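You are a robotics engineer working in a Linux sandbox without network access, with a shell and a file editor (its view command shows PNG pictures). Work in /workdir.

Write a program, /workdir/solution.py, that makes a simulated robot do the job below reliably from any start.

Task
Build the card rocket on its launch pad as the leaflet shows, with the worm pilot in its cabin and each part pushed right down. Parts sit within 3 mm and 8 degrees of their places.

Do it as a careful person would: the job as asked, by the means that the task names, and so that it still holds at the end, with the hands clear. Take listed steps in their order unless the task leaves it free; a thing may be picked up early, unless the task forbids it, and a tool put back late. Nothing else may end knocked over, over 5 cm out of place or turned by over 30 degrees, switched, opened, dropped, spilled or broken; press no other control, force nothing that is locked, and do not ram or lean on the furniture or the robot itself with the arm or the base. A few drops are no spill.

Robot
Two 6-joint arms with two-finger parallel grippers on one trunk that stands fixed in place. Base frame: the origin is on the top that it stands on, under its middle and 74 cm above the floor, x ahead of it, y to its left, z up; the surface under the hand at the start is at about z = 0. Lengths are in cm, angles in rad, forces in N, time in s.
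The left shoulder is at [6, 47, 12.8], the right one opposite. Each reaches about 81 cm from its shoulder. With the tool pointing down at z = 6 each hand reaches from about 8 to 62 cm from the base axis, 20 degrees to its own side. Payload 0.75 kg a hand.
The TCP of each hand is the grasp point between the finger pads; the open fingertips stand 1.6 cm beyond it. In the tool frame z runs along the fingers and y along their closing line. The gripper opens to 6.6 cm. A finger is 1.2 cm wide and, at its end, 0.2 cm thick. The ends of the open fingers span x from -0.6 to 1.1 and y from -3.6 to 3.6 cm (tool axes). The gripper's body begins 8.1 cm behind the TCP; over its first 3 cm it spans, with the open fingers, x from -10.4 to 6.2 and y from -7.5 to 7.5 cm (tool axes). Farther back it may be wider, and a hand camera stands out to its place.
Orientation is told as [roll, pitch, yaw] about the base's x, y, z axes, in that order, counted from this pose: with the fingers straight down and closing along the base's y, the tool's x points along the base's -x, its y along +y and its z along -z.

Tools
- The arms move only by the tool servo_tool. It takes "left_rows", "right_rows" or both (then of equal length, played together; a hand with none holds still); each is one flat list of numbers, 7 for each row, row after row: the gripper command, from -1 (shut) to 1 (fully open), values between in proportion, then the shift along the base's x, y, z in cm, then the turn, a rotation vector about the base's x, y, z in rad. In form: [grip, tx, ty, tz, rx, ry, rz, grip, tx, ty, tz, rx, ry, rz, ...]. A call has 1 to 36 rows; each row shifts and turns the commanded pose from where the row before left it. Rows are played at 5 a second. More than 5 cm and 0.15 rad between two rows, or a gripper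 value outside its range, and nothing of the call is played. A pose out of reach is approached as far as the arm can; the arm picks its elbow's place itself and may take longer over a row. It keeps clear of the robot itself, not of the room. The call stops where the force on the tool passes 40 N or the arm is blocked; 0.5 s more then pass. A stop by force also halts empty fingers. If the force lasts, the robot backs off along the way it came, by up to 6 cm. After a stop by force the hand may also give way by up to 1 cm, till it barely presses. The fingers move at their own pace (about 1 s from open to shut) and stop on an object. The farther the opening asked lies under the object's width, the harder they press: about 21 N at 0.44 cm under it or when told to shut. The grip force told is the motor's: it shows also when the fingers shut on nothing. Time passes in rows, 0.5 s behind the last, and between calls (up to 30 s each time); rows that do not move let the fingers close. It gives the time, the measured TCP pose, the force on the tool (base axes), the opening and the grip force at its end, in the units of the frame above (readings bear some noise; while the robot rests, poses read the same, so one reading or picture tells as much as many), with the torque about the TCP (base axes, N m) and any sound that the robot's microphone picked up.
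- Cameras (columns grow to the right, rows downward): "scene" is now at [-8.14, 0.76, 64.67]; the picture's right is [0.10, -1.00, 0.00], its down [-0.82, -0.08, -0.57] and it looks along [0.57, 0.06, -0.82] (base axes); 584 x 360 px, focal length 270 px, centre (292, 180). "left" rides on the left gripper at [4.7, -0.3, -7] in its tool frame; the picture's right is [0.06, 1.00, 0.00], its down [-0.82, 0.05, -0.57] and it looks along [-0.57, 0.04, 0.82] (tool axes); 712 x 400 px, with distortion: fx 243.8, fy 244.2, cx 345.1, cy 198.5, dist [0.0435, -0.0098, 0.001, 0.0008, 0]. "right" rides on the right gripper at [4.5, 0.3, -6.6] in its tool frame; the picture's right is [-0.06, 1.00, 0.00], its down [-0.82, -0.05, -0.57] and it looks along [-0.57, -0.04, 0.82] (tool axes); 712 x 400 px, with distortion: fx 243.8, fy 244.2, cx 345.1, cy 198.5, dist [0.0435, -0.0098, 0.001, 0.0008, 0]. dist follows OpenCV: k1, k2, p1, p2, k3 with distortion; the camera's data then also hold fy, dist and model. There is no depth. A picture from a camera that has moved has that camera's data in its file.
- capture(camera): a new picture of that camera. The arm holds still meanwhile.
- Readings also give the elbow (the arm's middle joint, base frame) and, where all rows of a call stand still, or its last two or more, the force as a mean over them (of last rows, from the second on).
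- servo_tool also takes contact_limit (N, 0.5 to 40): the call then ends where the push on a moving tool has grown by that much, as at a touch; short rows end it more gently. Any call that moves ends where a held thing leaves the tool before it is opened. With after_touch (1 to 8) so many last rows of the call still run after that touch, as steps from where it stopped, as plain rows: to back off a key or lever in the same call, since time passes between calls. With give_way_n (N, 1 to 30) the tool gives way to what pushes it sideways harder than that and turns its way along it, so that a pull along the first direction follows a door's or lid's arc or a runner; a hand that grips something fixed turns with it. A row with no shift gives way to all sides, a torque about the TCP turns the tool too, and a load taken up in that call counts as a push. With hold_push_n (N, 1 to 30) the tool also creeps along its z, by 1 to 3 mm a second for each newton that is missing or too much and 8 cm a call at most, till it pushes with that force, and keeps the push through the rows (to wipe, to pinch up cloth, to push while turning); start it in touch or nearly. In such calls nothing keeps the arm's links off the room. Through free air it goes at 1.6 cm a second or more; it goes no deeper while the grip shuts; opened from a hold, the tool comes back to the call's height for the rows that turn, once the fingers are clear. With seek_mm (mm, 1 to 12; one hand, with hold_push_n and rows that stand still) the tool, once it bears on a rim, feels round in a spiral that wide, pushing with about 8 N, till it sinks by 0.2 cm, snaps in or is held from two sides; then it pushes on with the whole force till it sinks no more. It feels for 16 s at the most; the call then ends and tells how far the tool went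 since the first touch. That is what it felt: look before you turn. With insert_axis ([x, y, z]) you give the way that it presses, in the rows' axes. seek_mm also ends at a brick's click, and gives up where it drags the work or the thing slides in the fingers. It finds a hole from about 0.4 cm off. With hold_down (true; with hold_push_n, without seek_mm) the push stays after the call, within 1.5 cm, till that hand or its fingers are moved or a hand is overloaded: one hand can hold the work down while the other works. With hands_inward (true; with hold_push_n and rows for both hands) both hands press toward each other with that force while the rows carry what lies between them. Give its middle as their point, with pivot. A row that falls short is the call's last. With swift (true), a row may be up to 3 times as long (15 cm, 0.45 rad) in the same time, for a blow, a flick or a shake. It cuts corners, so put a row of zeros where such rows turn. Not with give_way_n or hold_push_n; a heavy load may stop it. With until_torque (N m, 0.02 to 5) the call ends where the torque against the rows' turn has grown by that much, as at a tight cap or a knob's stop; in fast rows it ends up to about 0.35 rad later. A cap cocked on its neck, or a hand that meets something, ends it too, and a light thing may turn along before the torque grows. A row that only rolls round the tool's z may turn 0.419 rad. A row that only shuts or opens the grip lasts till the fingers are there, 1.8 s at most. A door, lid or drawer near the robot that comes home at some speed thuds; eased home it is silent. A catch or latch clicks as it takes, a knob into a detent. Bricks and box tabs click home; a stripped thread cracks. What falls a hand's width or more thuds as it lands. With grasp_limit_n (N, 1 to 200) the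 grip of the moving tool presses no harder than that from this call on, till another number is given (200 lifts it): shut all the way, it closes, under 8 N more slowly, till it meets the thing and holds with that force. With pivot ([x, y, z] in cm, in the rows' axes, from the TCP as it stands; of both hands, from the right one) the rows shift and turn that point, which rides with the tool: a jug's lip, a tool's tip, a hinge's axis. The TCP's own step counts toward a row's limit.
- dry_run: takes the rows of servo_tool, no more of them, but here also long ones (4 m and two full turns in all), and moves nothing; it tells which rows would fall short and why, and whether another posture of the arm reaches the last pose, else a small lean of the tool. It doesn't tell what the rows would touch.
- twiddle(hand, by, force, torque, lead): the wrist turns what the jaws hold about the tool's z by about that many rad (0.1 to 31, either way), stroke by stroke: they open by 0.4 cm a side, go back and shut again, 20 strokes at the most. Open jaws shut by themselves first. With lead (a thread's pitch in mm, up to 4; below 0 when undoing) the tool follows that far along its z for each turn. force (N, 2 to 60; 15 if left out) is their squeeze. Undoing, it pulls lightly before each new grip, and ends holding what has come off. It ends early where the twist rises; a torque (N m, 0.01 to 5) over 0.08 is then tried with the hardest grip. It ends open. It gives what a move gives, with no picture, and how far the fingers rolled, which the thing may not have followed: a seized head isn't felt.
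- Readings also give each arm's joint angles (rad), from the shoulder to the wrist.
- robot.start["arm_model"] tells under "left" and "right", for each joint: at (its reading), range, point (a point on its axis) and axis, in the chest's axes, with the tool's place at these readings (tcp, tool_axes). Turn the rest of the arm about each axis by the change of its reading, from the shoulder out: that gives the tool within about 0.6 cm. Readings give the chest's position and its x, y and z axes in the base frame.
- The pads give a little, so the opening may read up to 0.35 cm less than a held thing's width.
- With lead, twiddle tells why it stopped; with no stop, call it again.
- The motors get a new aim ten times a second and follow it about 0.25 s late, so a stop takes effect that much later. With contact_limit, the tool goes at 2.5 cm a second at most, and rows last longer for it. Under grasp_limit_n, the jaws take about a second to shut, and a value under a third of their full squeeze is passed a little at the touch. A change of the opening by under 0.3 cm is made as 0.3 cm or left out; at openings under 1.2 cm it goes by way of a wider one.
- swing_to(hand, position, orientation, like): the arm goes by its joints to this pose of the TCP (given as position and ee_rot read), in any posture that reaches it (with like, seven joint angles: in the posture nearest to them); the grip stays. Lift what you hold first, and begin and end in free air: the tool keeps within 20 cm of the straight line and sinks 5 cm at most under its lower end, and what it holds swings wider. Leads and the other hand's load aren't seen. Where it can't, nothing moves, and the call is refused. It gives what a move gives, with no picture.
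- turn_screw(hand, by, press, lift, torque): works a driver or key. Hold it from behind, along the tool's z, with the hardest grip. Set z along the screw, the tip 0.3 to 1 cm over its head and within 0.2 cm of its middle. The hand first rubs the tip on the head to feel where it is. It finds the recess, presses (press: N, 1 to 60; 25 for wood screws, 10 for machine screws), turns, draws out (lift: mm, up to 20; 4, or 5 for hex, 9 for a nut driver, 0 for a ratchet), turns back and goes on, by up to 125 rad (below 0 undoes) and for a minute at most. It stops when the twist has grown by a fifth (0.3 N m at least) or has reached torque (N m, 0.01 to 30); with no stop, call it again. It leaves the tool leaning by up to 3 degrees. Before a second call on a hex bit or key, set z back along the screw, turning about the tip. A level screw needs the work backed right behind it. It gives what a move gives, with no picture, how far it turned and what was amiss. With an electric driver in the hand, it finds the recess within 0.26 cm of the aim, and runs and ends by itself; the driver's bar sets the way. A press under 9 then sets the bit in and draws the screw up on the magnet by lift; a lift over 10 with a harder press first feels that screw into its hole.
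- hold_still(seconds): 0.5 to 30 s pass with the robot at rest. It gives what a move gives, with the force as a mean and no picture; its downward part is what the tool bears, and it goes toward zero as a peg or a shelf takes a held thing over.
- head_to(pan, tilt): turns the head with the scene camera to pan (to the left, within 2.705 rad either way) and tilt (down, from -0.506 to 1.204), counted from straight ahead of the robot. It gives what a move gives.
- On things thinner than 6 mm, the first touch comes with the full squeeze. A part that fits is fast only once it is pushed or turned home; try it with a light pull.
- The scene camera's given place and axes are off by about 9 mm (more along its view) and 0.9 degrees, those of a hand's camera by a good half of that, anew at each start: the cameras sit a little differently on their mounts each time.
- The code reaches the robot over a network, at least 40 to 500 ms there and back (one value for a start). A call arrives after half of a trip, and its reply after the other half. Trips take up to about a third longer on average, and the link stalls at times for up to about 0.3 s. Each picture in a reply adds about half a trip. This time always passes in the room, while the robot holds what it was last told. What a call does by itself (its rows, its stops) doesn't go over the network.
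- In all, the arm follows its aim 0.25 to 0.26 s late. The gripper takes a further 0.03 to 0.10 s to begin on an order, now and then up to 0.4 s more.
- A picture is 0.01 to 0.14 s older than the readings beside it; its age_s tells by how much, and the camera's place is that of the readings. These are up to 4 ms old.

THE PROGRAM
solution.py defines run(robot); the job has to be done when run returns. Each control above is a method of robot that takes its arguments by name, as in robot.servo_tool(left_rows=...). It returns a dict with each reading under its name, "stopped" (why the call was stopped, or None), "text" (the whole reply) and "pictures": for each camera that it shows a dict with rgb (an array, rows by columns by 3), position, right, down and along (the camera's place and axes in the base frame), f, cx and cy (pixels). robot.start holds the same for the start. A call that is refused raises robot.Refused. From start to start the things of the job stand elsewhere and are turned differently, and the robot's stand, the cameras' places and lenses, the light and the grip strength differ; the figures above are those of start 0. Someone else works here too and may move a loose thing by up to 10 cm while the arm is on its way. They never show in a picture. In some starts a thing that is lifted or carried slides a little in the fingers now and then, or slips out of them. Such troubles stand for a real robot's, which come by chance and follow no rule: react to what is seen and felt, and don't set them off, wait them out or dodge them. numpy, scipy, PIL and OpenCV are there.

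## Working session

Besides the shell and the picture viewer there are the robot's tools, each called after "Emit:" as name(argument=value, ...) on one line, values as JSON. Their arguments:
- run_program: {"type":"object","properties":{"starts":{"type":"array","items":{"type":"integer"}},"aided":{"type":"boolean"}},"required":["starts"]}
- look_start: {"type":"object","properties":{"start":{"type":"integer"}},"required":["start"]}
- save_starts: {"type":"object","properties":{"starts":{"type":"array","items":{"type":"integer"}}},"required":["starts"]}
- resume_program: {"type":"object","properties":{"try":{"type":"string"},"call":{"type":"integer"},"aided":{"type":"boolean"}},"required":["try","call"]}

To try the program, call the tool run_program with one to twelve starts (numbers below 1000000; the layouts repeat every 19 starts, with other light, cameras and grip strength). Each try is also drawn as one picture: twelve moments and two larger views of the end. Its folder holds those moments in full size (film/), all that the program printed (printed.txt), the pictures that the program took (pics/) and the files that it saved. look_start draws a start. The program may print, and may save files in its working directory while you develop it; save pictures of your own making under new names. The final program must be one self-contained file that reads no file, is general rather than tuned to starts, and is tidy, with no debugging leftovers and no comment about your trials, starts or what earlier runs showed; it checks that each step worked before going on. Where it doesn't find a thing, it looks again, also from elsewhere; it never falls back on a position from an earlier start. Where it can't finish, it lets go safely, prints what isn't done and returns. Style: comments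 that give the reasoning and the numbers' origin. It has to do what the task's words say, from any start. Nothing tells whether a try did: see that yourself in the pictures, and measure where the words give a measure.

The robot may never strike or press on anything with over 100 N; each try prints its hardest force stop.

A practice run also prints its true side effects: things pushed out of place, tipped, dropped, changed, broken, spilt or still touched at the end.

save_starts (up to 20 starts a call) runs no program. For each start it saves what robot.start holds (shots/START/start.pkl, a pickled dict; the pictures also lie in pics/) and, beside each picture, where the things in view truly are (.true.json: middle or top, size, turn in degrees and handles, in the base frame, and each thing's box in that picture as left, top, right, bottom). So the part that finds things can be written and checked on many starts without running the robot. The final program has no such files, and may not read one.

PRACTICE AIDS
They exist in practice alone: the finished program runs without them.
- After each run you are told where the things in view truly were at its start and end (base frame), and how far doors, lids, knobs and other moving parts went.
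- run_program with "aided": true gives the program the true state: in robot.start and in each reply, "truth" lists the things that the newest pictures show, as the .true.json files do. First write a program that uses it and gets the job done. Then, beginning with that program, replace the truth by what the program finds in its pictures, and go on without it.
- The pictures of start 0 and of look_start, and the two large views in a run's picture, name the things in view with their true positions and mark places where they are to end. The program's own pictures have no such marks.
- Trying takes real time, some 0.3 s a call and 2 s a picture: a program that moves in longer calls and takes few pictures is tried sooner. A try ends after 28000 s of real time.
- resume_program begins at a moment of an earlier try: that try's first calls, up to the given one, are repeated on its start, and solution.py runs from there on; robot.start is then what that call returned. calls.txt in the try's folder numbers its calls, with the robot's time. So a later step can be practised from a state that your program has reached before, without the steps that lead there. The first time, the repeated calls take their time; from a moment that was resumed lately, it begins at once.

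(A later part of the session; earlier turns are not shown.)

```bash
cd /workdir; ls dev; ls runs | tail -15; wc -l dev/p*.py
```

```text
e10.py
e11.py
e12.py
e13.py
e6.py
e7.py
e8.py
e9.py
fin.py
final.py
hazard.py
kit.py
lg.py
margins.py
mc.py
mk.sh
mset.py
old
p1_geo.py
p2_shape.py
p3_parts.py
p4_view.py
p5_arm.py
p6_room.py
p7_see.py
p8_plan.py
p9_job.py
pushes.py
rec.py
rp.py
shapes_dev.py
sim.py
sumry.py
t10.py
t100.py
t101.py
t102.py
t103.py
t20.py
t30.py
t31.py
t32.py
t33.py
t34.py
t35.py
t36.py
t37.py
t38.py
t39.py
t40.py
t41.py
t42.py
t43.py
t44.py
t45.py
t46.py
t47.py
t48.py
t49.py
t50.py
t51.py
t52.py
t53.py
t54.py
t55.py
t56.py
t57.py
t58.py
t60.py
t61.py
t62.py
t63.py
t64.py
t65.py
t66.py
t67.py
t68.py
t69.py
t70.py
t71.py
t72.py
t73.py
t73.sh
t74.py
t75.py
t75.sh
t76.py
t77.py
t78.py
t79.py
t80.py
t81.py
t82.py
t83.py
t84.py
t85.py
t90.py
t91.py
t92.py
t93.py
t94.py
t95.py
t96.py
t97.py
t98.py
t99.py
vset.py
047_start19015
048_start19013
049_start19013
050_start19015
051_start19015
052_start19000
052_start19001
052_start19005
052_start19006
052_start19009
052_start19010
052_start19011
052_start19012
052_start19013
052_start19015
  118 dev/p1_geo.py
  106 dev/p2_shape.py
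  176 dev/p3_parts.py
  256 dev/p4_view.py
  325 dev/p5_arm.py
  151 dev/p6_room.py
  373 dev/p7_see.py
  141 dev/p8_plan.py
  329 dev/p9_job.py
   11 dev/pushes.py
 1986 total
```

```bash
cd /workdir/dev; cat p5_arm.py
```

```text
# ---------------------------------------------------------------- arms

DOWN = np.diag([-1.0, 1.0, -1.0])       # tool axes at roll = pitch = yaw = 0
JOINTS = [0, 1, 3, 4, 5, 6]             # the third of the seven readings is a dummy
FULL_OPENING = 6.6
PINCH = np.array([0.25, 0.0, 1.2])      # the fingers toe in, so they bear here, near their tips
# Friction keeps each joint this far behind its command: half the slack measured on reversing it.
TRAIL = np.array([0.003, 0.019, 0.007, 0.004, 0.003, 0.004])


class Trouble(Exception):
    """A step did not work."""


def tool_pose(at, yaw, lean, roll=0.0):
    """The tool pointing down, leant so that the fingers reach out along the yaw."""
    return pose(turn(yaw * Z) @ turn(-lean * Y) @ turn(roll * X) @ DOWN, at)


def between(A, B, share):
    g = gap(A, B) * share
    return pose(turn(g[3:]) @ A[:3, :3], A[:3, 3] + g[:3])


def box_points(low, high, step):
    """Points on the faces of a box, at most `step` apart."""
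    axes = [np.linspace(a, b, math.ceil((b - a) / step) + 1) for a, b in zip(low, high)]
    points = np.array(list(itertools.product(*axes)))
    return points[((points == low) | (points == high)).any(1)]


def finger_points():
    corners = np.array([[(x, y, z) for x in (x0, (x0 + x1) / 2, x1) for y in (y0, y1)]
                        for z, x0, x1, y0, y1 in WHOLE_FINGER])
    return np.concatenate([np.linspace(a, b, 6).reshape(-1, 3)
                           for a, b in zip(corners, corners[1:])])


HAND_POINTS = np.concatenate([box_points(*box, 2.6) for box in HAND_BOXES])
FINGER_POINTS = finger_points()


def hand_points(opening):
    finger = FINGER_POINTS + opening / 2 * Y
    return np.concatenate([finger, finger * [1, -1, 1], HAND_POINTS])


class Arm:
    """One arm. Its `joints` and poses are true ones: the readings plus calibrated offsets."""

    def __init__(self, robot, side):
        self.robot, self.side = robot, side
        start = robot.start
        model = start["arm_model"][side]
        chest = pose(np.array(start["chest axes"]).T, start["chest position"])
        self.rest = np.array(model["at"])[JOINTS]
        self.limits = np.array(model["range"])[JOINTS]
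        self.axes = unit(np.array(model["axis"])[JOINTS]) @ chest[:3, :3].T
        self.points = apply(chest, np.array(model["point"])[JOINTS])
        self.rest_tool = chest @ pose(
            Rotation.from_matrix(np.array(model["tool_axes"]).T).as_matrix(), model["tcp"])
        self.shoulder = self.points[1]
        self.wrist = apply(inverse(self.rest_tool), self.points[4])     # in tool axes
        self.offsets, self.mount_error = np.zeros(6), np.zeros(6)
        self.lag = np.zeros(6)          # command minus reading
        self.grip = 1.0
        self.load = None                # the part that it holds, and that part's pose in the tool
        self.attempts = 0               # to put this load in its place
        self.hear(start)
        self.first_view = View(start["pictures"][side])
        self.given_mount = inverse(self.chain(self.read)[0]) @ self.first_view.pose
        # High up beside the board it is out of the head camera's and the other arm's way.
        aside = self.shoulder * [1, 0.7, 0] + [22, 0, 24]
        self.parked = self.posture(tool_pose(aside, self.azimuth(aside), 0.1))

    def links(self, joints):
        """The tool's pose, each joint's axis and a point on each axis."""
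        R, shift, axes, points = np.eye(3), np.zeros(3), [], []
        for axis, point, angle in zip(self.axes, self.points, joints - self.rest):
            axes.append(R @ axis)
            points.append(R @ point + shift)
            R = R @ turn(axis * angle)
            shift = points[-1] - R @ point
        return pose(R, shift) @ self.rest_tool, np.array(axes), np.array(points)

    def chain(self, joints):
        """The tool's pose, and the matrix that turns joint steps into its shift and turn."""
        T, axes, points = self.links(joints)
        return T, np.vstack([np.cross(axes, T[:3, 3] - points).T, axes.T])

    def solve(self, T, joints):
        """The joint angles near the given ones that put the tool at T, or None."""
        for _ in range(25):
            here, slopes = self.chain(joints)
            miss = gap(here, T)
            if length(miss[:3]) < 1e-3 and length(miss[3:]) < 1e-4:
                return joints
            step = np.linalg.lstsq(slopes, miss, rcond=None)[0]
            joints = joints + step * min(1, 0.5 / np.abs(step).max())
        return None

    def azimuth(self, point):
        return heading(point - self.shoulder)

    def stretch(self, T):
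        """Shoulder to wrist; the arm is straight at 60.6."""
        return length(apply(T, self.wrist) - self.shoulder)

    def posture(self, T, near=None):
        """Joint angles for a pose, well within reach and the joints' ranges, or None."""
        if not 16 < self.stretch(T) < 58.5:
            return None
        seed = near
        if near is None:
            swung = wrap(self.azimuth(apply(T, self.wrist)) - self.azimuth(self.points[4]))
            seed = np.array([self.rest[0] + swung * self.axes[0, 2], 0.0, 1.5, 0.0, 1.4, 0.0])
            seed[5] = -gap(self.chain(seed)[0], T)[3:] @ T[:3, 2]
        joints = self.solve(T, seed)
        if joints is None:
            return None
        if near is None:
            if joints[4] < 0:
                joints = joints * [1, 1, 1, 1, -1, 1] + [0, 0, 0, math.pi, 0, math.pi]
            joints = wrap(joints)
        return joints if self.leeway(joints) > 0 else None

    def leeway(self, joints):
        """How far a posture is from the stops and from where control is lost.

        That is with the elbow straight, the wrist's two rolls in line or the wrist over the waist.
        """
        inside = np.minimum(joints - self.limits[:, 0], self.limits[:, 1] - joints).min()
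        outward = length((self.links(joints)[2][4] - self.shoulder)[:2])
        return min(inside - 0.1, joints[2] - 0.5, joints[4] - 0.25, (outward - 10) / 30)

    def room(self, joints, points, solids):
        """How far the forearm, and points that ride with the tool, stay from solids."""
        T, _, hinges = self.links(joints)
        return min(clearance(apply(T, points), solids),
                   clearance(np.linspace(hinges[2], hinges[4], 7), solids) - LIMB)

    def solids(self, joints=None):
        T, _, hinges = self.links(self.joints if joints is None else joints)
        forearm = hinges[4] - hinges[2]
        return hand_solids(T) + [box(pose(turn(swing(Z, forearm)), hinges[2]),
                                     [-LIMB, -LIMB, 0], [LIMB, LIMB, length(forearm)])]

    def hear(self, reply):
        def reading(name):
            return np.array(reply[f"{self.side}_{name}"], float)
        T = pose(Rotation.from_euler("xyz", reading("ee_rot")).as_matrix() @ DOWN,
                 reading("position"))
        # Angles read in steps of 0.1 degree (0.0005 rad rms), the position in steps of 0.1 mm.
        joints = reading("joint angles")[JOINTS]
        here, slopes = self.chain(joints)
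        sureness = np.repeat([0.1, 1.0], 3)
        self.read = joints + np.linalg.lstsq(
            np.vstack([slopes * sureness[:, None], np.eye(6)]),
            np.r_[gap(here, T) * sureness, np.zeros(6)], rcond=None)[0]
        self.opening, self.force = float(reading("opening")), reading("wrist_force")

    @property
    def joints(self):
        return self.read + self.offsets

    @property
    def tool(self):
        return self.chain(self.joints)[0]

    @property
    def mount(self):
        return self.given_mount @ nudge(self.mount_error)

    def fingers(self, T, shapes=FINGERS):
        return [(shape, T @ pose(at=side * self.opening / 2 * Y))
                for shape, side in zip(shapes, (1, -1))]

    def look(self):
        """A picture from the hand's camera, with the readings and the tool's pose for it."""
        view = View(self.robot.capture(camera=self.side)["pictures"][self.side],
                    self.first_view.white)
        view.read = self.solve(view.pose @ inverse(self.given_mount), self.read)
        view.tool = self.chain(view.read + self.offsets)[0]
        view.pose = view.tool @ self.mount
        view.fingers = self.fingers(inverse(self.mount))
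        return view

    def play(self, commands, **options):
        """Send the command through true joint positions."""
        poses = [self.chain(q - self.offsets)[0] for q in [self.joints + self.lag] + commands]
        rows = []
        for A, B in zip(poses, poses[1:]):
            step = gap(A, B)
            count = math.ceil(max(length(step[:3]) / 4.9, length(step[3:]) / 0.148, 1))
            rows += [[float(self.grip)] + (step / count).tolist()] * count
        for begin in range(0, len(rows), 36):
            flat = [value for row in rows[begin:begin + 36] for value in row]
            reply = self.robot.servo_tool(**{f"{self.side}_rows": flat}, **options)
            self.hear(reply)
            reason = reply["stopped"] or "out of reach" * ("out of reach" in reply["text"])
            if reason:
                self.lag = np.zeros(6)  # the robot has taken its command back to where it is
                # A part that the fingers only press on counts as held, and is meant to stay.
                if self.load or "left the tool" not in reason:
                    raise Trouble(f"the {self.side} arm stopped ({reason})")
                return self.play(commands[-1:], **options)
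        self.lag = commands[-1] - self.joints

    def bend_elbow(self):
        """Rows may bend a straight elbow the wrong way, so it is first bent by the joints."""
        if self.read[2] < 0.45:         # it is straight at 0.2
            # The shoulder and wrist make up for it, so that the tool only rises by 2 cm.
            joints = self.read + (0.7 - self.read[2]) * np.array([0, -0.6, 1, 0, -0.4, 0])
            T = self.chain(joints)[0]
            self.hear(self.robot.swing_to(
                hand=self.side, position=T[:3, 3].tolist(), like=np.insert(joints, 2, 0).tolist(),
                orientation=Rotation.from_matrix(T[:3, :3] @ DOWN).as_euler("xyz").tolist()))
            LOG('bent', joints, self.read, gap(T, self.tool))

    def feel_way(self):
        if self.force[2] > 12:          # the joints' friction alone reads up to 9 N
            raise Trouble(f"something is in the {self.side} hand's way")

    def follow(self, path, wary=False):
        """Go through joint positions, leading each joint by its trail.

        If wary, it feels after each whether it has landed on something.
        """
        self.lag = lead = np.clip(self.lag, -TRAIL, TRAIL)
        commands = []
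        for before, q in zip([self.joints] + path, path):
            step = q - before
            lead = lead + (np.sign(step) * TRAIL - lead) * np.minimum(np.abs(step) / 0.001, 1)
            commands.append(q + lead)
        if wary:
            for command in commands:
                self.play([command])
                self.feel_way()
        else:
            self.play(commands)
        self.lag = lead                 # what it misses by beyond that is sag, and stays

    @staticmethod
    def sweep(stops):
        """Joint positions on straight lines between stops, about 3 cm of the tool's way apart."""
        path = []
        for a, b in zip(stops, stops[1:]):
            count = math.ceil(max(np.abs((b - a) / [0.06, 0.06, 0.08, 0.12, 0.12, 0.13]).max(), 1))
            path += list(np.linspace(a, b, count + 1)[1:]) + [b]    # a pause keeps the corner
        return path[:-1]

    def move(self, goal, pace=1.5, wary=False):
        """Take the tool along a straight line, by `pace` cm a row."""
        start, path = self.tool, [self.joints]
        step = gap(start, goal)
        count = math.ceil(max(length(step[:3]) / pace, length(step[3:]) / 0.08, 1))
        for k in range(1, count + 1):
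            path.append(self.solve(between(start, goal, k / count), path[-1]))
            if path[-1] is None:
                raise Trouble(f"the {self.side} arm cannot reach that far")
        self.follow(path[1:], wary)

    def steer(self, shifts, turns=0 * Z, point=PINCH):
        """Shift the command, and turn it about a point. Sideways the tool follows to 0.5 mm."""
        T, slopes = self.chain(self.joints)
        shifts, turns = np.atleast_2d(shifts, turns)
        steps = np.hstack([shifts - np.cross(turns, T[:3, :3] @ point), turns])
        self.play(list(self.joints + self.lag + np.linalg.solve(slopes, steps.T).T))

    def miss(self, goal, point):
        return apply(goal, point) - apply(self.tool, point)

    def settle(self, goal, within, point=PINCH):
        """Bring a point of the tool down on its goal, never up: the shoulder has 2 cm of slack."""
        above = shifted(goal, np.clip(-self.miss(goal, point)[2], 0.25, 0.8) * Z)
        self.move(above, 0.6, wary=not self.load)
        for _ in range(10):
            self.feel_way()
            miss = self.miss(goal, point)
            miss[2] = np.clip(miss[2], -0.3, 0)
            if length(miss * [1, 1, 0.4]) < within:
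                break
            self.steer(miss)
        LOG('settled', self.miss(goal, point), gap(self.tool, goal)[3:])

    def wiggle(self, along, across, twist):
        """Once round a small ellipse, twisting to and fro, so that what has caught slips in."""
        angles = np.linspace(0, 2 * math.pi, 13)[:, None]
        self.steer(np.vstack([np.sin(angles) * along + np.cos(angles) * across, 0 * Z]),
                   np.vstack([np.sin(2 * angles) * twist * Z, 0 * Z]))

    def push_down(self, goal, point, guided, wiggle=None, firm=3):
        """Go down till a goal is reached or `firm` steps have been blocked, then ease off.

        Below the height `guided` the work itself leads the tool, so it is hardly steered.
        """
        blocks, easy, miss = 0, self.lag, self.miss(goal, point)
        wiggles = [wiggle] * 2 if wiggle else []
        for _ in range(40):
            # A push of 10 N bends the wrist by 2 degrees, which would wedge a tube. Tilts under
            # 0.012 are left alone, as the joints move in steps of half that.
            tilt = gap(self.tool, goal)[3:] * [1, 1, 0]
            self.steer((1.0 if -miss[2] > guided else 0.3) * miss * [1, 1, 0] - 0.3 * Z,
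                       0.7 * tilt * (length(tilt) > 0.012), point)
            before, miss = miss, self.miss(goal, point)
            # The joints stick for some steps in free air too, but then the force reads under
            # 5 N. Each step against something solid adds about 3 N.
            force, sank = self.force[2], miss[2] - before[2] > 0.08
            blocked = force >= (9 if sank else 5)
            blocks = blocks + 1 if blocked else 0 if sank else blocks
            if force < 5:
                easy = self.lag
            LOG('push', blocks, miss, gap(self.tool, goal)[3:], self.force)
            if miss[2] > (-0.15 if blocks else 0.2) or blocks >= firm or force > 5 + 3.5 * firm:
                break
            if blocked and wiggles:
                self.wiggle(*wiggles.pop())
                LOG('push', 9, self.miss(goal, point), gap(self.tool, goal)[3:], self.force)
        self.play([self.joints + easy])

    def set_opening(self, width, **options):
        self.grip = np.clip(2 * width / FULL_OPENING - 1, -1, 1)
        self.play([self.joints + self.lag] * 3, **options)
```

```bash
cd /workdir/dev; cat p9_job.py
```

```text
# ---------------------------------------------------------------- building

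LIGHT_GRIP = 10         # holds every round part, and does not squash the card tubes
FIRM_GRIP = 200         # for the cards: held by their faces they take no harm, but swing easily


class Builder(Planner):
    """Takes each part, brings it over the rocket and pushes it home."""

    @staticmethod
    def feel_load(arm):
        if arm.opening < 0.1:           # a card reads 0.2
            part, arm.load = arm.load[0], None
            part.pose = None
            raise Trouble(f"the {part.name} has slipped out of the fingers")

    @staticmethod
    def slid(held):
        """Where a load may be: as it was, or slid or swung between the fingers."""
        return [turned(shifted(held, along * Z), pitch * Y, PINCH)
                for along, pitch in [(0, 0), (0.6, 0), (0, 0.25), (0, -0.25), (-0.6, 0)]]

    def check_load(self, arm):
        """See how a part sits in the fingers."""
        self.feel_load(arm)
        part, held = arm.load
        if not part.round:
            return                      # its own camera sees a card edge on
        view, tries = arm.look(), []
        for T in self.slid(held):
            body = Body(part.shape, view.tool @ T, loose(0.3, 0.12, yaw=0.1 * part.marked))
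            fit = Fit([view], [body], reaches=(12, 8, 5, 3, 2, 2))
            tries.append((fit.found(body), inverse(view.tool) @ fit.pose(body)))
            if tries[-1][0] > 0.7:
                break
        share, now = max(tries, key=first)
        LOG('in hand', part.name, share, apply(now, part.pinch * Z) - apply(held, part.pinch * Z), gap(held, now)[3:], arm.opening)
        if share > 0.4:
            arm.load = part, now

    def pick(self, arm, part, grasp):
        part.tried.append((arm, part.pose @ grasp))
        self.park(self.other(arm))
        arm.set_opening(opening_for(part))
        joints = arm.posture(part.pose @ grasp)
        self.go(arm, arm.posture(part.pose @ grasp @ pose(at=-BACK_OFF * Z), joints))
        # A last look, in this arm's own reckoning: the part may have been moved meanwhile.
        view = arm.look()
        for earlier in part.views:
            earlier.spread = AGREEMENT
        body = Body(part.shape, part.pose,
                    loose(0.3, 0.05, yaw=0.1 * (part.marked or not part.round)))
        fit = Fit([view] + part.views, [body], self.bodies([part]), spacing=2.0)
        LOG('hover', fit.found(body, view), gap(part.pose, fit.pose(body)))
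        if fit.found(body, view) < 0.4:
            raise Trouble(f"the {part.name} is no longer where it was")
        part.pose, part.views = fit.pose(body), []
        if part.rack is None:
            part.rack = part.pose
        take = part.pose @ grasp
        arm.move(take @ pose(at=-2 * Z), 0.7, wary=True)
        arm.settle(take, 0.08)
        arm.set_opening(0, grasp_limit_n=LIGHT_GRIP if part.round else FIRM_GRIP)
        LOG('took', arm.miss(take, PINCH), arm.opening)
        if not max(part.width - 0.6, 0.1) < arm.opening < part.width + 0.4:
            arm.set_opening(opening_for(part))
            raise Trouble(f"the fingers did not get the {part.name}")
        # The fingers centre what they shut on, and turn a card square to them.
        held = inverse(arm.tool) @ part.pose
        held = turned(held, gap(held, inverse(grasp))[3:] * [1, 0, not part.round], PINCH)
        arm.load, arm.attempts = (part, shifted(held, -apply(held, part.pinch * Z)[1] * Y)), 0
        arm.move(shifted(arm.tool, self.rise(part, part.pose) * Z), 0.6)
        self.check_load(arm)

    @staticmethod
    def let_go(arm):
        part, held = arm.load
        part.pose, arm.load = arm.tool @ held, None
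        arm.set_opening(opening_for(part))
        arm.move(arm.tool @ pose(at=-BACK_OFF * Z), 1.0)

    def set_aside(self, part):
        """Put a part down on the table so that it can be taken anew."""
        plan = self.detour(part)
        if not plan:
            raise Trouble(f"the {part.name} cannot be turned the right way")
        _, arm, grasp, place = plan
        LOG('aside', part.name, arm.side, plan[0], 'put', (place @ grasp)[:3, 2], (place @ grasp)[:3, 0], 'at', place[:3, 3], place[:3, 2])
        if not arm.load:
            self.pick(arm, part, grasp)
        self.park(self.other(arm))
        self.go(arm, arm.posture(shifted(place, 3 * Z) @ grasp))
        self.check_load(arm)
        goal = place @ inverse(arm.load[1])
        arm.settle(shifted(goal, (0.6 if part.round else 1.5) * Z), 0.1)   # the racks are 1.1 deep
        arm.push_down(goal, PINCH, 0.3)
        self.let_go(arm)

    def bring(self, arm, put):
        """Carry the load over the rocket, with the other hand's camera watching from the side."""
        part, watcher = arm.load[0], self.other(arm)
        seat = self.pad.pose @ part.seat
        joint = apply(seat, (min(part.touch, 3) + 1) * Z)
        self.park(watcher)
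        self.go(arm, arm.posture(shifted(put, self.rise(part, seat) * Z)))
        self.check_load(arm)
        watcher.set_opening(FULL_OPENING)
        # It looks along the closing line, which is across the carrying hand's own line of sight.
        if not self.aim(watcher, joint, 18, watcher.azimuth(joint), 0.85,
                        more=arm.solids(arm.posture(put, arm.joints)), facing=put[:3, 1]):
            raise Trouble(f"the {watcher.side} camera cannot get a view of the rocket")

    def pair_of_views(self, arm):
        own, side = arm.look(), self.other(arm).look()
        side.spread = AGREEMENT
        return own, side

    def measure(self, arm, views, part, guesses):
        """Fit the rocket, and a part near one of some poses, in both hands' pictures.

        Returns the part's pose, and that of its seat with the least turn, as this arm reckons.
        """
        hiding = [Body(FITTINGS, self.board), Body(HAND, views[0].tool)]
        hiding += [Body(*finger) for finger in arm.fingers(views[0].tool)]
        pad = Body(self.pad.plain, self.pad.pose, loose(0.3, 0.005, yaw=0.02))
        rocket = [pad] + [Body(built.shape, built.pose, carrier=pad) for built in self.built]
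        top, tries = rocket[-1], []
        if self.built:
            top.spread = loose(0.06, 0.005)
        for T in guesses:
            body = Body(part.shape, T, loose(0.3, 0.08, yaw=0.08 * bool(part.period)),
                        carrier=None if arm.load else pad)
            # A card can swing in its own plane, but the fingers or the slot keep it in that plane.
            if not part.round:
                body.spread[[1, 3, 5]] = (0.3, 0.015, 0.015) if arm.load else (0.01, 0.003, 0.003)
            fit = Fit(views, rocket + [body], hiding, reaches=(10, 6, 4, 2, 2))
            tries.append((fit.found(body), fit, body))
            LOG('measure', *['%.2f/%d' % (fit.found(b, v), len(fit.hits(b, v))) for b in (pad, top, body) for v in views], 'pad', gap(self.pad.pose, fit.pose(pad)), 'part', gap(T, fit.pose(body)), 'side', gap(views[1].pose, fit.pose(views[1]))[:3])
            if min(fit.found(body, view) for view in views) > 0.7:
                break
        share, fit, body = max(tries, key=first)
        DEBUG(fit)
        if max(fit.found(pad), fit.found(top)) < 0.5:
            raise Trouble("the rocket is no longer where it was")
        # Of the pilot's 300 points of outline, the cabin's windows show too few to go by.
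        shown = len(fit.hits(top)) > (200 if part.paint == WHITE else 60)
        if arm.load and shown and fit.found(top) < 0.25:
            raise Trouble(f"the {self.built.pop().name} has come off the rocket")
        if share < 0.4:
            raise Trouble(f"the {part.name} cannot be made out over the rocket")
        seat = fit.pose(pad) @ part.seat
        if self.built and self.built[-1].round:
            seat[:2, 3] = apply(fit.pose(top), self.built[-1].middle)[:2]
        self.move_pad(fit.pose(pad))
        return fit.pose(body), part.nearest(seat, fit.pose(body))

    def take_aim(self, arm):
        """The tool's pose that puts its load in its seat, from a look at both."""
        self.feel_load(arm)
        part, held = arm.load
        views = self.pair_of_views(arm)
        guesses = [views[0].tool @ T for T in self.slid(held)]
        guesses += [shifted(guesses[0], rise * Z) for rise in (0.7, 1.4)]   # if it has caught
        now, seat = self.measure(arm, views, part, guesses)
        arm.load = part, inverse(views[0].tool) @ now
        LOG('slide', part.name, apply(arm.load[1], part.pinch * Z) - apply(held, part.pinch * Z), gap(held, arm.load[1])[3:])
        return seat @ inverse(arm.load[1])

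    def insert(self, arm, put):
        """Line the load up over the rocket and push it home; if it catches, lift and aim anew."""
        part = arm.load[0]
        arm.attempts += 1
        self.bring(arm, put)
        x, y, _ = (self.pad.pose @ part.seat)[:3, :3].T
        # A card catches at the slot's ends; the slit tube unless it is square to the cards.
        wiggle, firm = (0.25 * x, 0.25 * y, 0.04 * (part.paint == BLUE)), 3
        if not part.round:
            wiggle = 0.45 * x, 0, 0
        elif part.paint == WHITE:       # the cabin grips the deck: a wiggle would shake the pilot
            wiggle, firm = None, 5
        catch, pushes, pushed = part.touch, 0, False
        for looks in range(14):
            goal = self.take_aim(arm)
            foot = arm.load[1][:3, 3]
            miss, askew = arm.miss(goal, foot), length(gap(arm.tool, goal)[3:])
            LOG('off', miss, gap(arm.tool, goal)[3:])
            height = -miss[2]
            if pushed:
                # Past the lead-in, what is still high is better pressed than held.
                entered = height < min(part.touch - 0.5, 0.6) and (part.round or pushes > 2)
                if askew < 0.08 and (height < 0.2 or entered):
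                    return self.let_go(arm)
                catch, pushed = min(height + 0.6, part.touch), False
                if part.round or askew > 0.08:
                    catch = part.touch
                arm.move(shifted(arm.tool, (catch + 1.1 - height) * Z), 0.6)
            # The lead-ins are 2 mm wide; steering takes out what is left of that.
            elif height > catch + 1.4 or length(miss[:2]) > 0.15 or askew > 0.025 + 0.004 * looks:
                arm.settle(shifted(goal, (catch + 0.8) * Z), 0.06, foot)
            else:
                # The orange card only passes the red one at first; they lock at 2.4.
                arm.push_down(goal, foot, min(part.touch - 0.3, 2.1), wiggle, firm)
                pushes, pushed = pushes + 1, True
        raise Trouble(f"the {part.name} does not go in")

    def misfit(self, arm, part):
        """How a part that was let go is off its place: its middle's shift, its tilt and turn."""
        home = part.nearest(self.pad.pose @ part.seat, part.pose)
        guesses = [home, part.pose] + [shifted(home, share * part.touch * Z) for share in (0.5, 1)]
        part.pose, seat = self.measure(arm, self.pair_of_views(arm), part, guesses)
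        off = inverse(seat) @ part.pose
        spun = heading(off[:, 0])
        LOG('placed', part.name, apply(off, part.middle) - part.middle, math.degrees(tilt_of(off)), math.degrees(spun), TRUE(self, part))
        return apply(off, part.middle) - part.middle, tilt_of(off), abs(spun)

    def press(self, arm, part, height, firm):
        """Press a round part down by a height, with the fingertips parted to centre on its top."""
        top, room = apply(part.pose, 2 * part.half[2] * Z), self.room_for(arm)
        poses = [tool_pose([0, 0, 0], yaw, lean) for yaw in np.arange(24) * math.pi / 12
                 for lean in np.arange(-2, 7) * 0.1]
        poses = [shifted(T, top - apply(T, PINCH)) for T in poses]
        for T in sorted(poses, key=lambda T: effort(arm, T) + 0.1 * length(gap(T, arm.tool)[3:])):
            joints = arm.posture(T @ pose(at=-4 * Z))
            if joints is not None and arm.posture(T, joints) is not None and room(joints) > 1.5:
                break
        else:
            raise Trouble(f"no room to press the {part.name} down")
        arm.set_opening(min(1.25 * part.half[0], 3.0))
        self.go(arm, joints)
        arm.settle(shifted(T, 0.8 * Z), 0.1)
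        # They bear 1 cm inside a tube, and 1.7 cm below the cone's tip. Much farther on they
        # would be sliding off the cone, and tipping the rocket.
        depth = 2.1 + height
        arm.push_down(shifted(T, -depth * Z), PINCH, depth - 0.5, firm=firm)
        # Left as they are, they would be wedged there and take the part along.
        arm.set_opening(2.0 if part.hollow else FULL_OPENING)
        arm.move(shifted(T, Z), 0.6)
        arm.move(T @ pose(at=-3 * Z))
        arm.set_opening(FULL_OPENING)

    def seat(self, arm, part):
        """See that a part is right down and square; press it if it is not."""
        shift, tilt, spun = self.misfit(arm, part)
        for firm in (5, 8):
            # A tilt in a part that bears others moves the cone by up to 3 mm for each degree.
            down = shift[2] < 0.1 and (tilt < 0.018 or part.paint in (GREEN, RED))
            entered = shift[2] < part.touch - 0.3 and tilt < 0.1 and spun < 0.1
            if part.round and entered and not down:
                self.press(arm, part, shift[2], firm)
                shift, tilt, spun = self.misfit(arm, part)
        # 3 mm and 8 degrees are allowed; the rest is for the error of measuring.
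        if length(shift) > 0.26 or tilt > 0.08 or spun > 0.1:
            raise Trouble(f"the {part.name} does not sit right")
        part.pose = part.nearest(self.pad.pose @ part.seat, part.pose)
        self.built.append(part)

    def advance(self):
        """Put the next part on the rocket, or at least get it into a pose from which that works."""
        part = self.parts[len(self.built)]
        for arm in self.arms:
            if arm.load and (arm.load[0] is not part or arm.attempts > 1):
                self.set_aside(arm.load[0])
        self.update(self.look_round())
        if not self.holder(part):
            self.locate(part)
        plan = self.plan(part, self.seats(part))
        if not plan:
            return self.set_aside(part)
        _, arm, grasp, place = plan
        LOG('plan', part.name, arm.side, plan[0], 'put', (place @ grasp)[:3, 2], (place @ grasp)[:3, 0], 'at', place[:3, 3])
        if not arm.load:
            self.pick(arm, part, grasp)
        self.insert(arm, place @ grasp)
        self.seat(arm, part)

    def withdraw(self, arm):
        """After trouble, get clear: with a load straight up, without one back along the fingers."""
        arm.play([arm.joints + arm.lag] * 3)
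        if arm.load:
            self.attempt(self.feel_load, arm)
        room = self.room_for(arm)
        for _ in range(5):
            goal = shifted(arm.tool, 2 * (Z if arm.load else -arm.tool[:3, 2]))
            joints, now = arm.solve(goal, arm.joints), room(arm.joints)
            free = now > 1.5 and arm.force[2] < 6       # it may bear on something unseen
            if free or joints is None or room(joints) < now - 0.2:
                return
            arm.move(goal, 0.7)

    def attempt(self, step, *args):
        try:
            step(*args)
        except (Trouble, self.robot.Refused) as trouble:
            print(f"Setback: {trouble}.")
            LOG('TROUBLE', trouble)
            return False
        return True

    def get_clear(self):
        for arm in self.arms:
            self.attempt(self.withdraw, arm)

    def build(self):
        for arm in self.arms:
            self.attempt(arm.bend_elbow)
        for pan in (0.3, -0.3, 0.0):
            if self.attempt(self.prepare):
                break
            self.get_clear()
            self.robot.head_to(pan=pan, tilt=0.95)
        else:
            return
        best, rounds = 0, 0
        while len(self.built) < len(self.parts) and rounds < 8:
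            if not self.attempt(self.advance):
                self.get_clear()
            best, rounds = (len(self.built), 0) if len(self.built) > best else (best, rounds + 1)

    def finish(self):
        """Put down whatever is still held, take the hands away and tell what is left."""
        for arm in self.arms * 3:
            if arm.load and not self.attempt(self.set_aside, arm.load[0]):
                self.get_clear()
        for arm in self.arms:
            self.attempt(self.park, arm)
        missing = [part.name for part in self.parts[len(self.built):]]
        print(f"Not in place: {', '.join(missing)}." if missing else "The rocket is built.")
```

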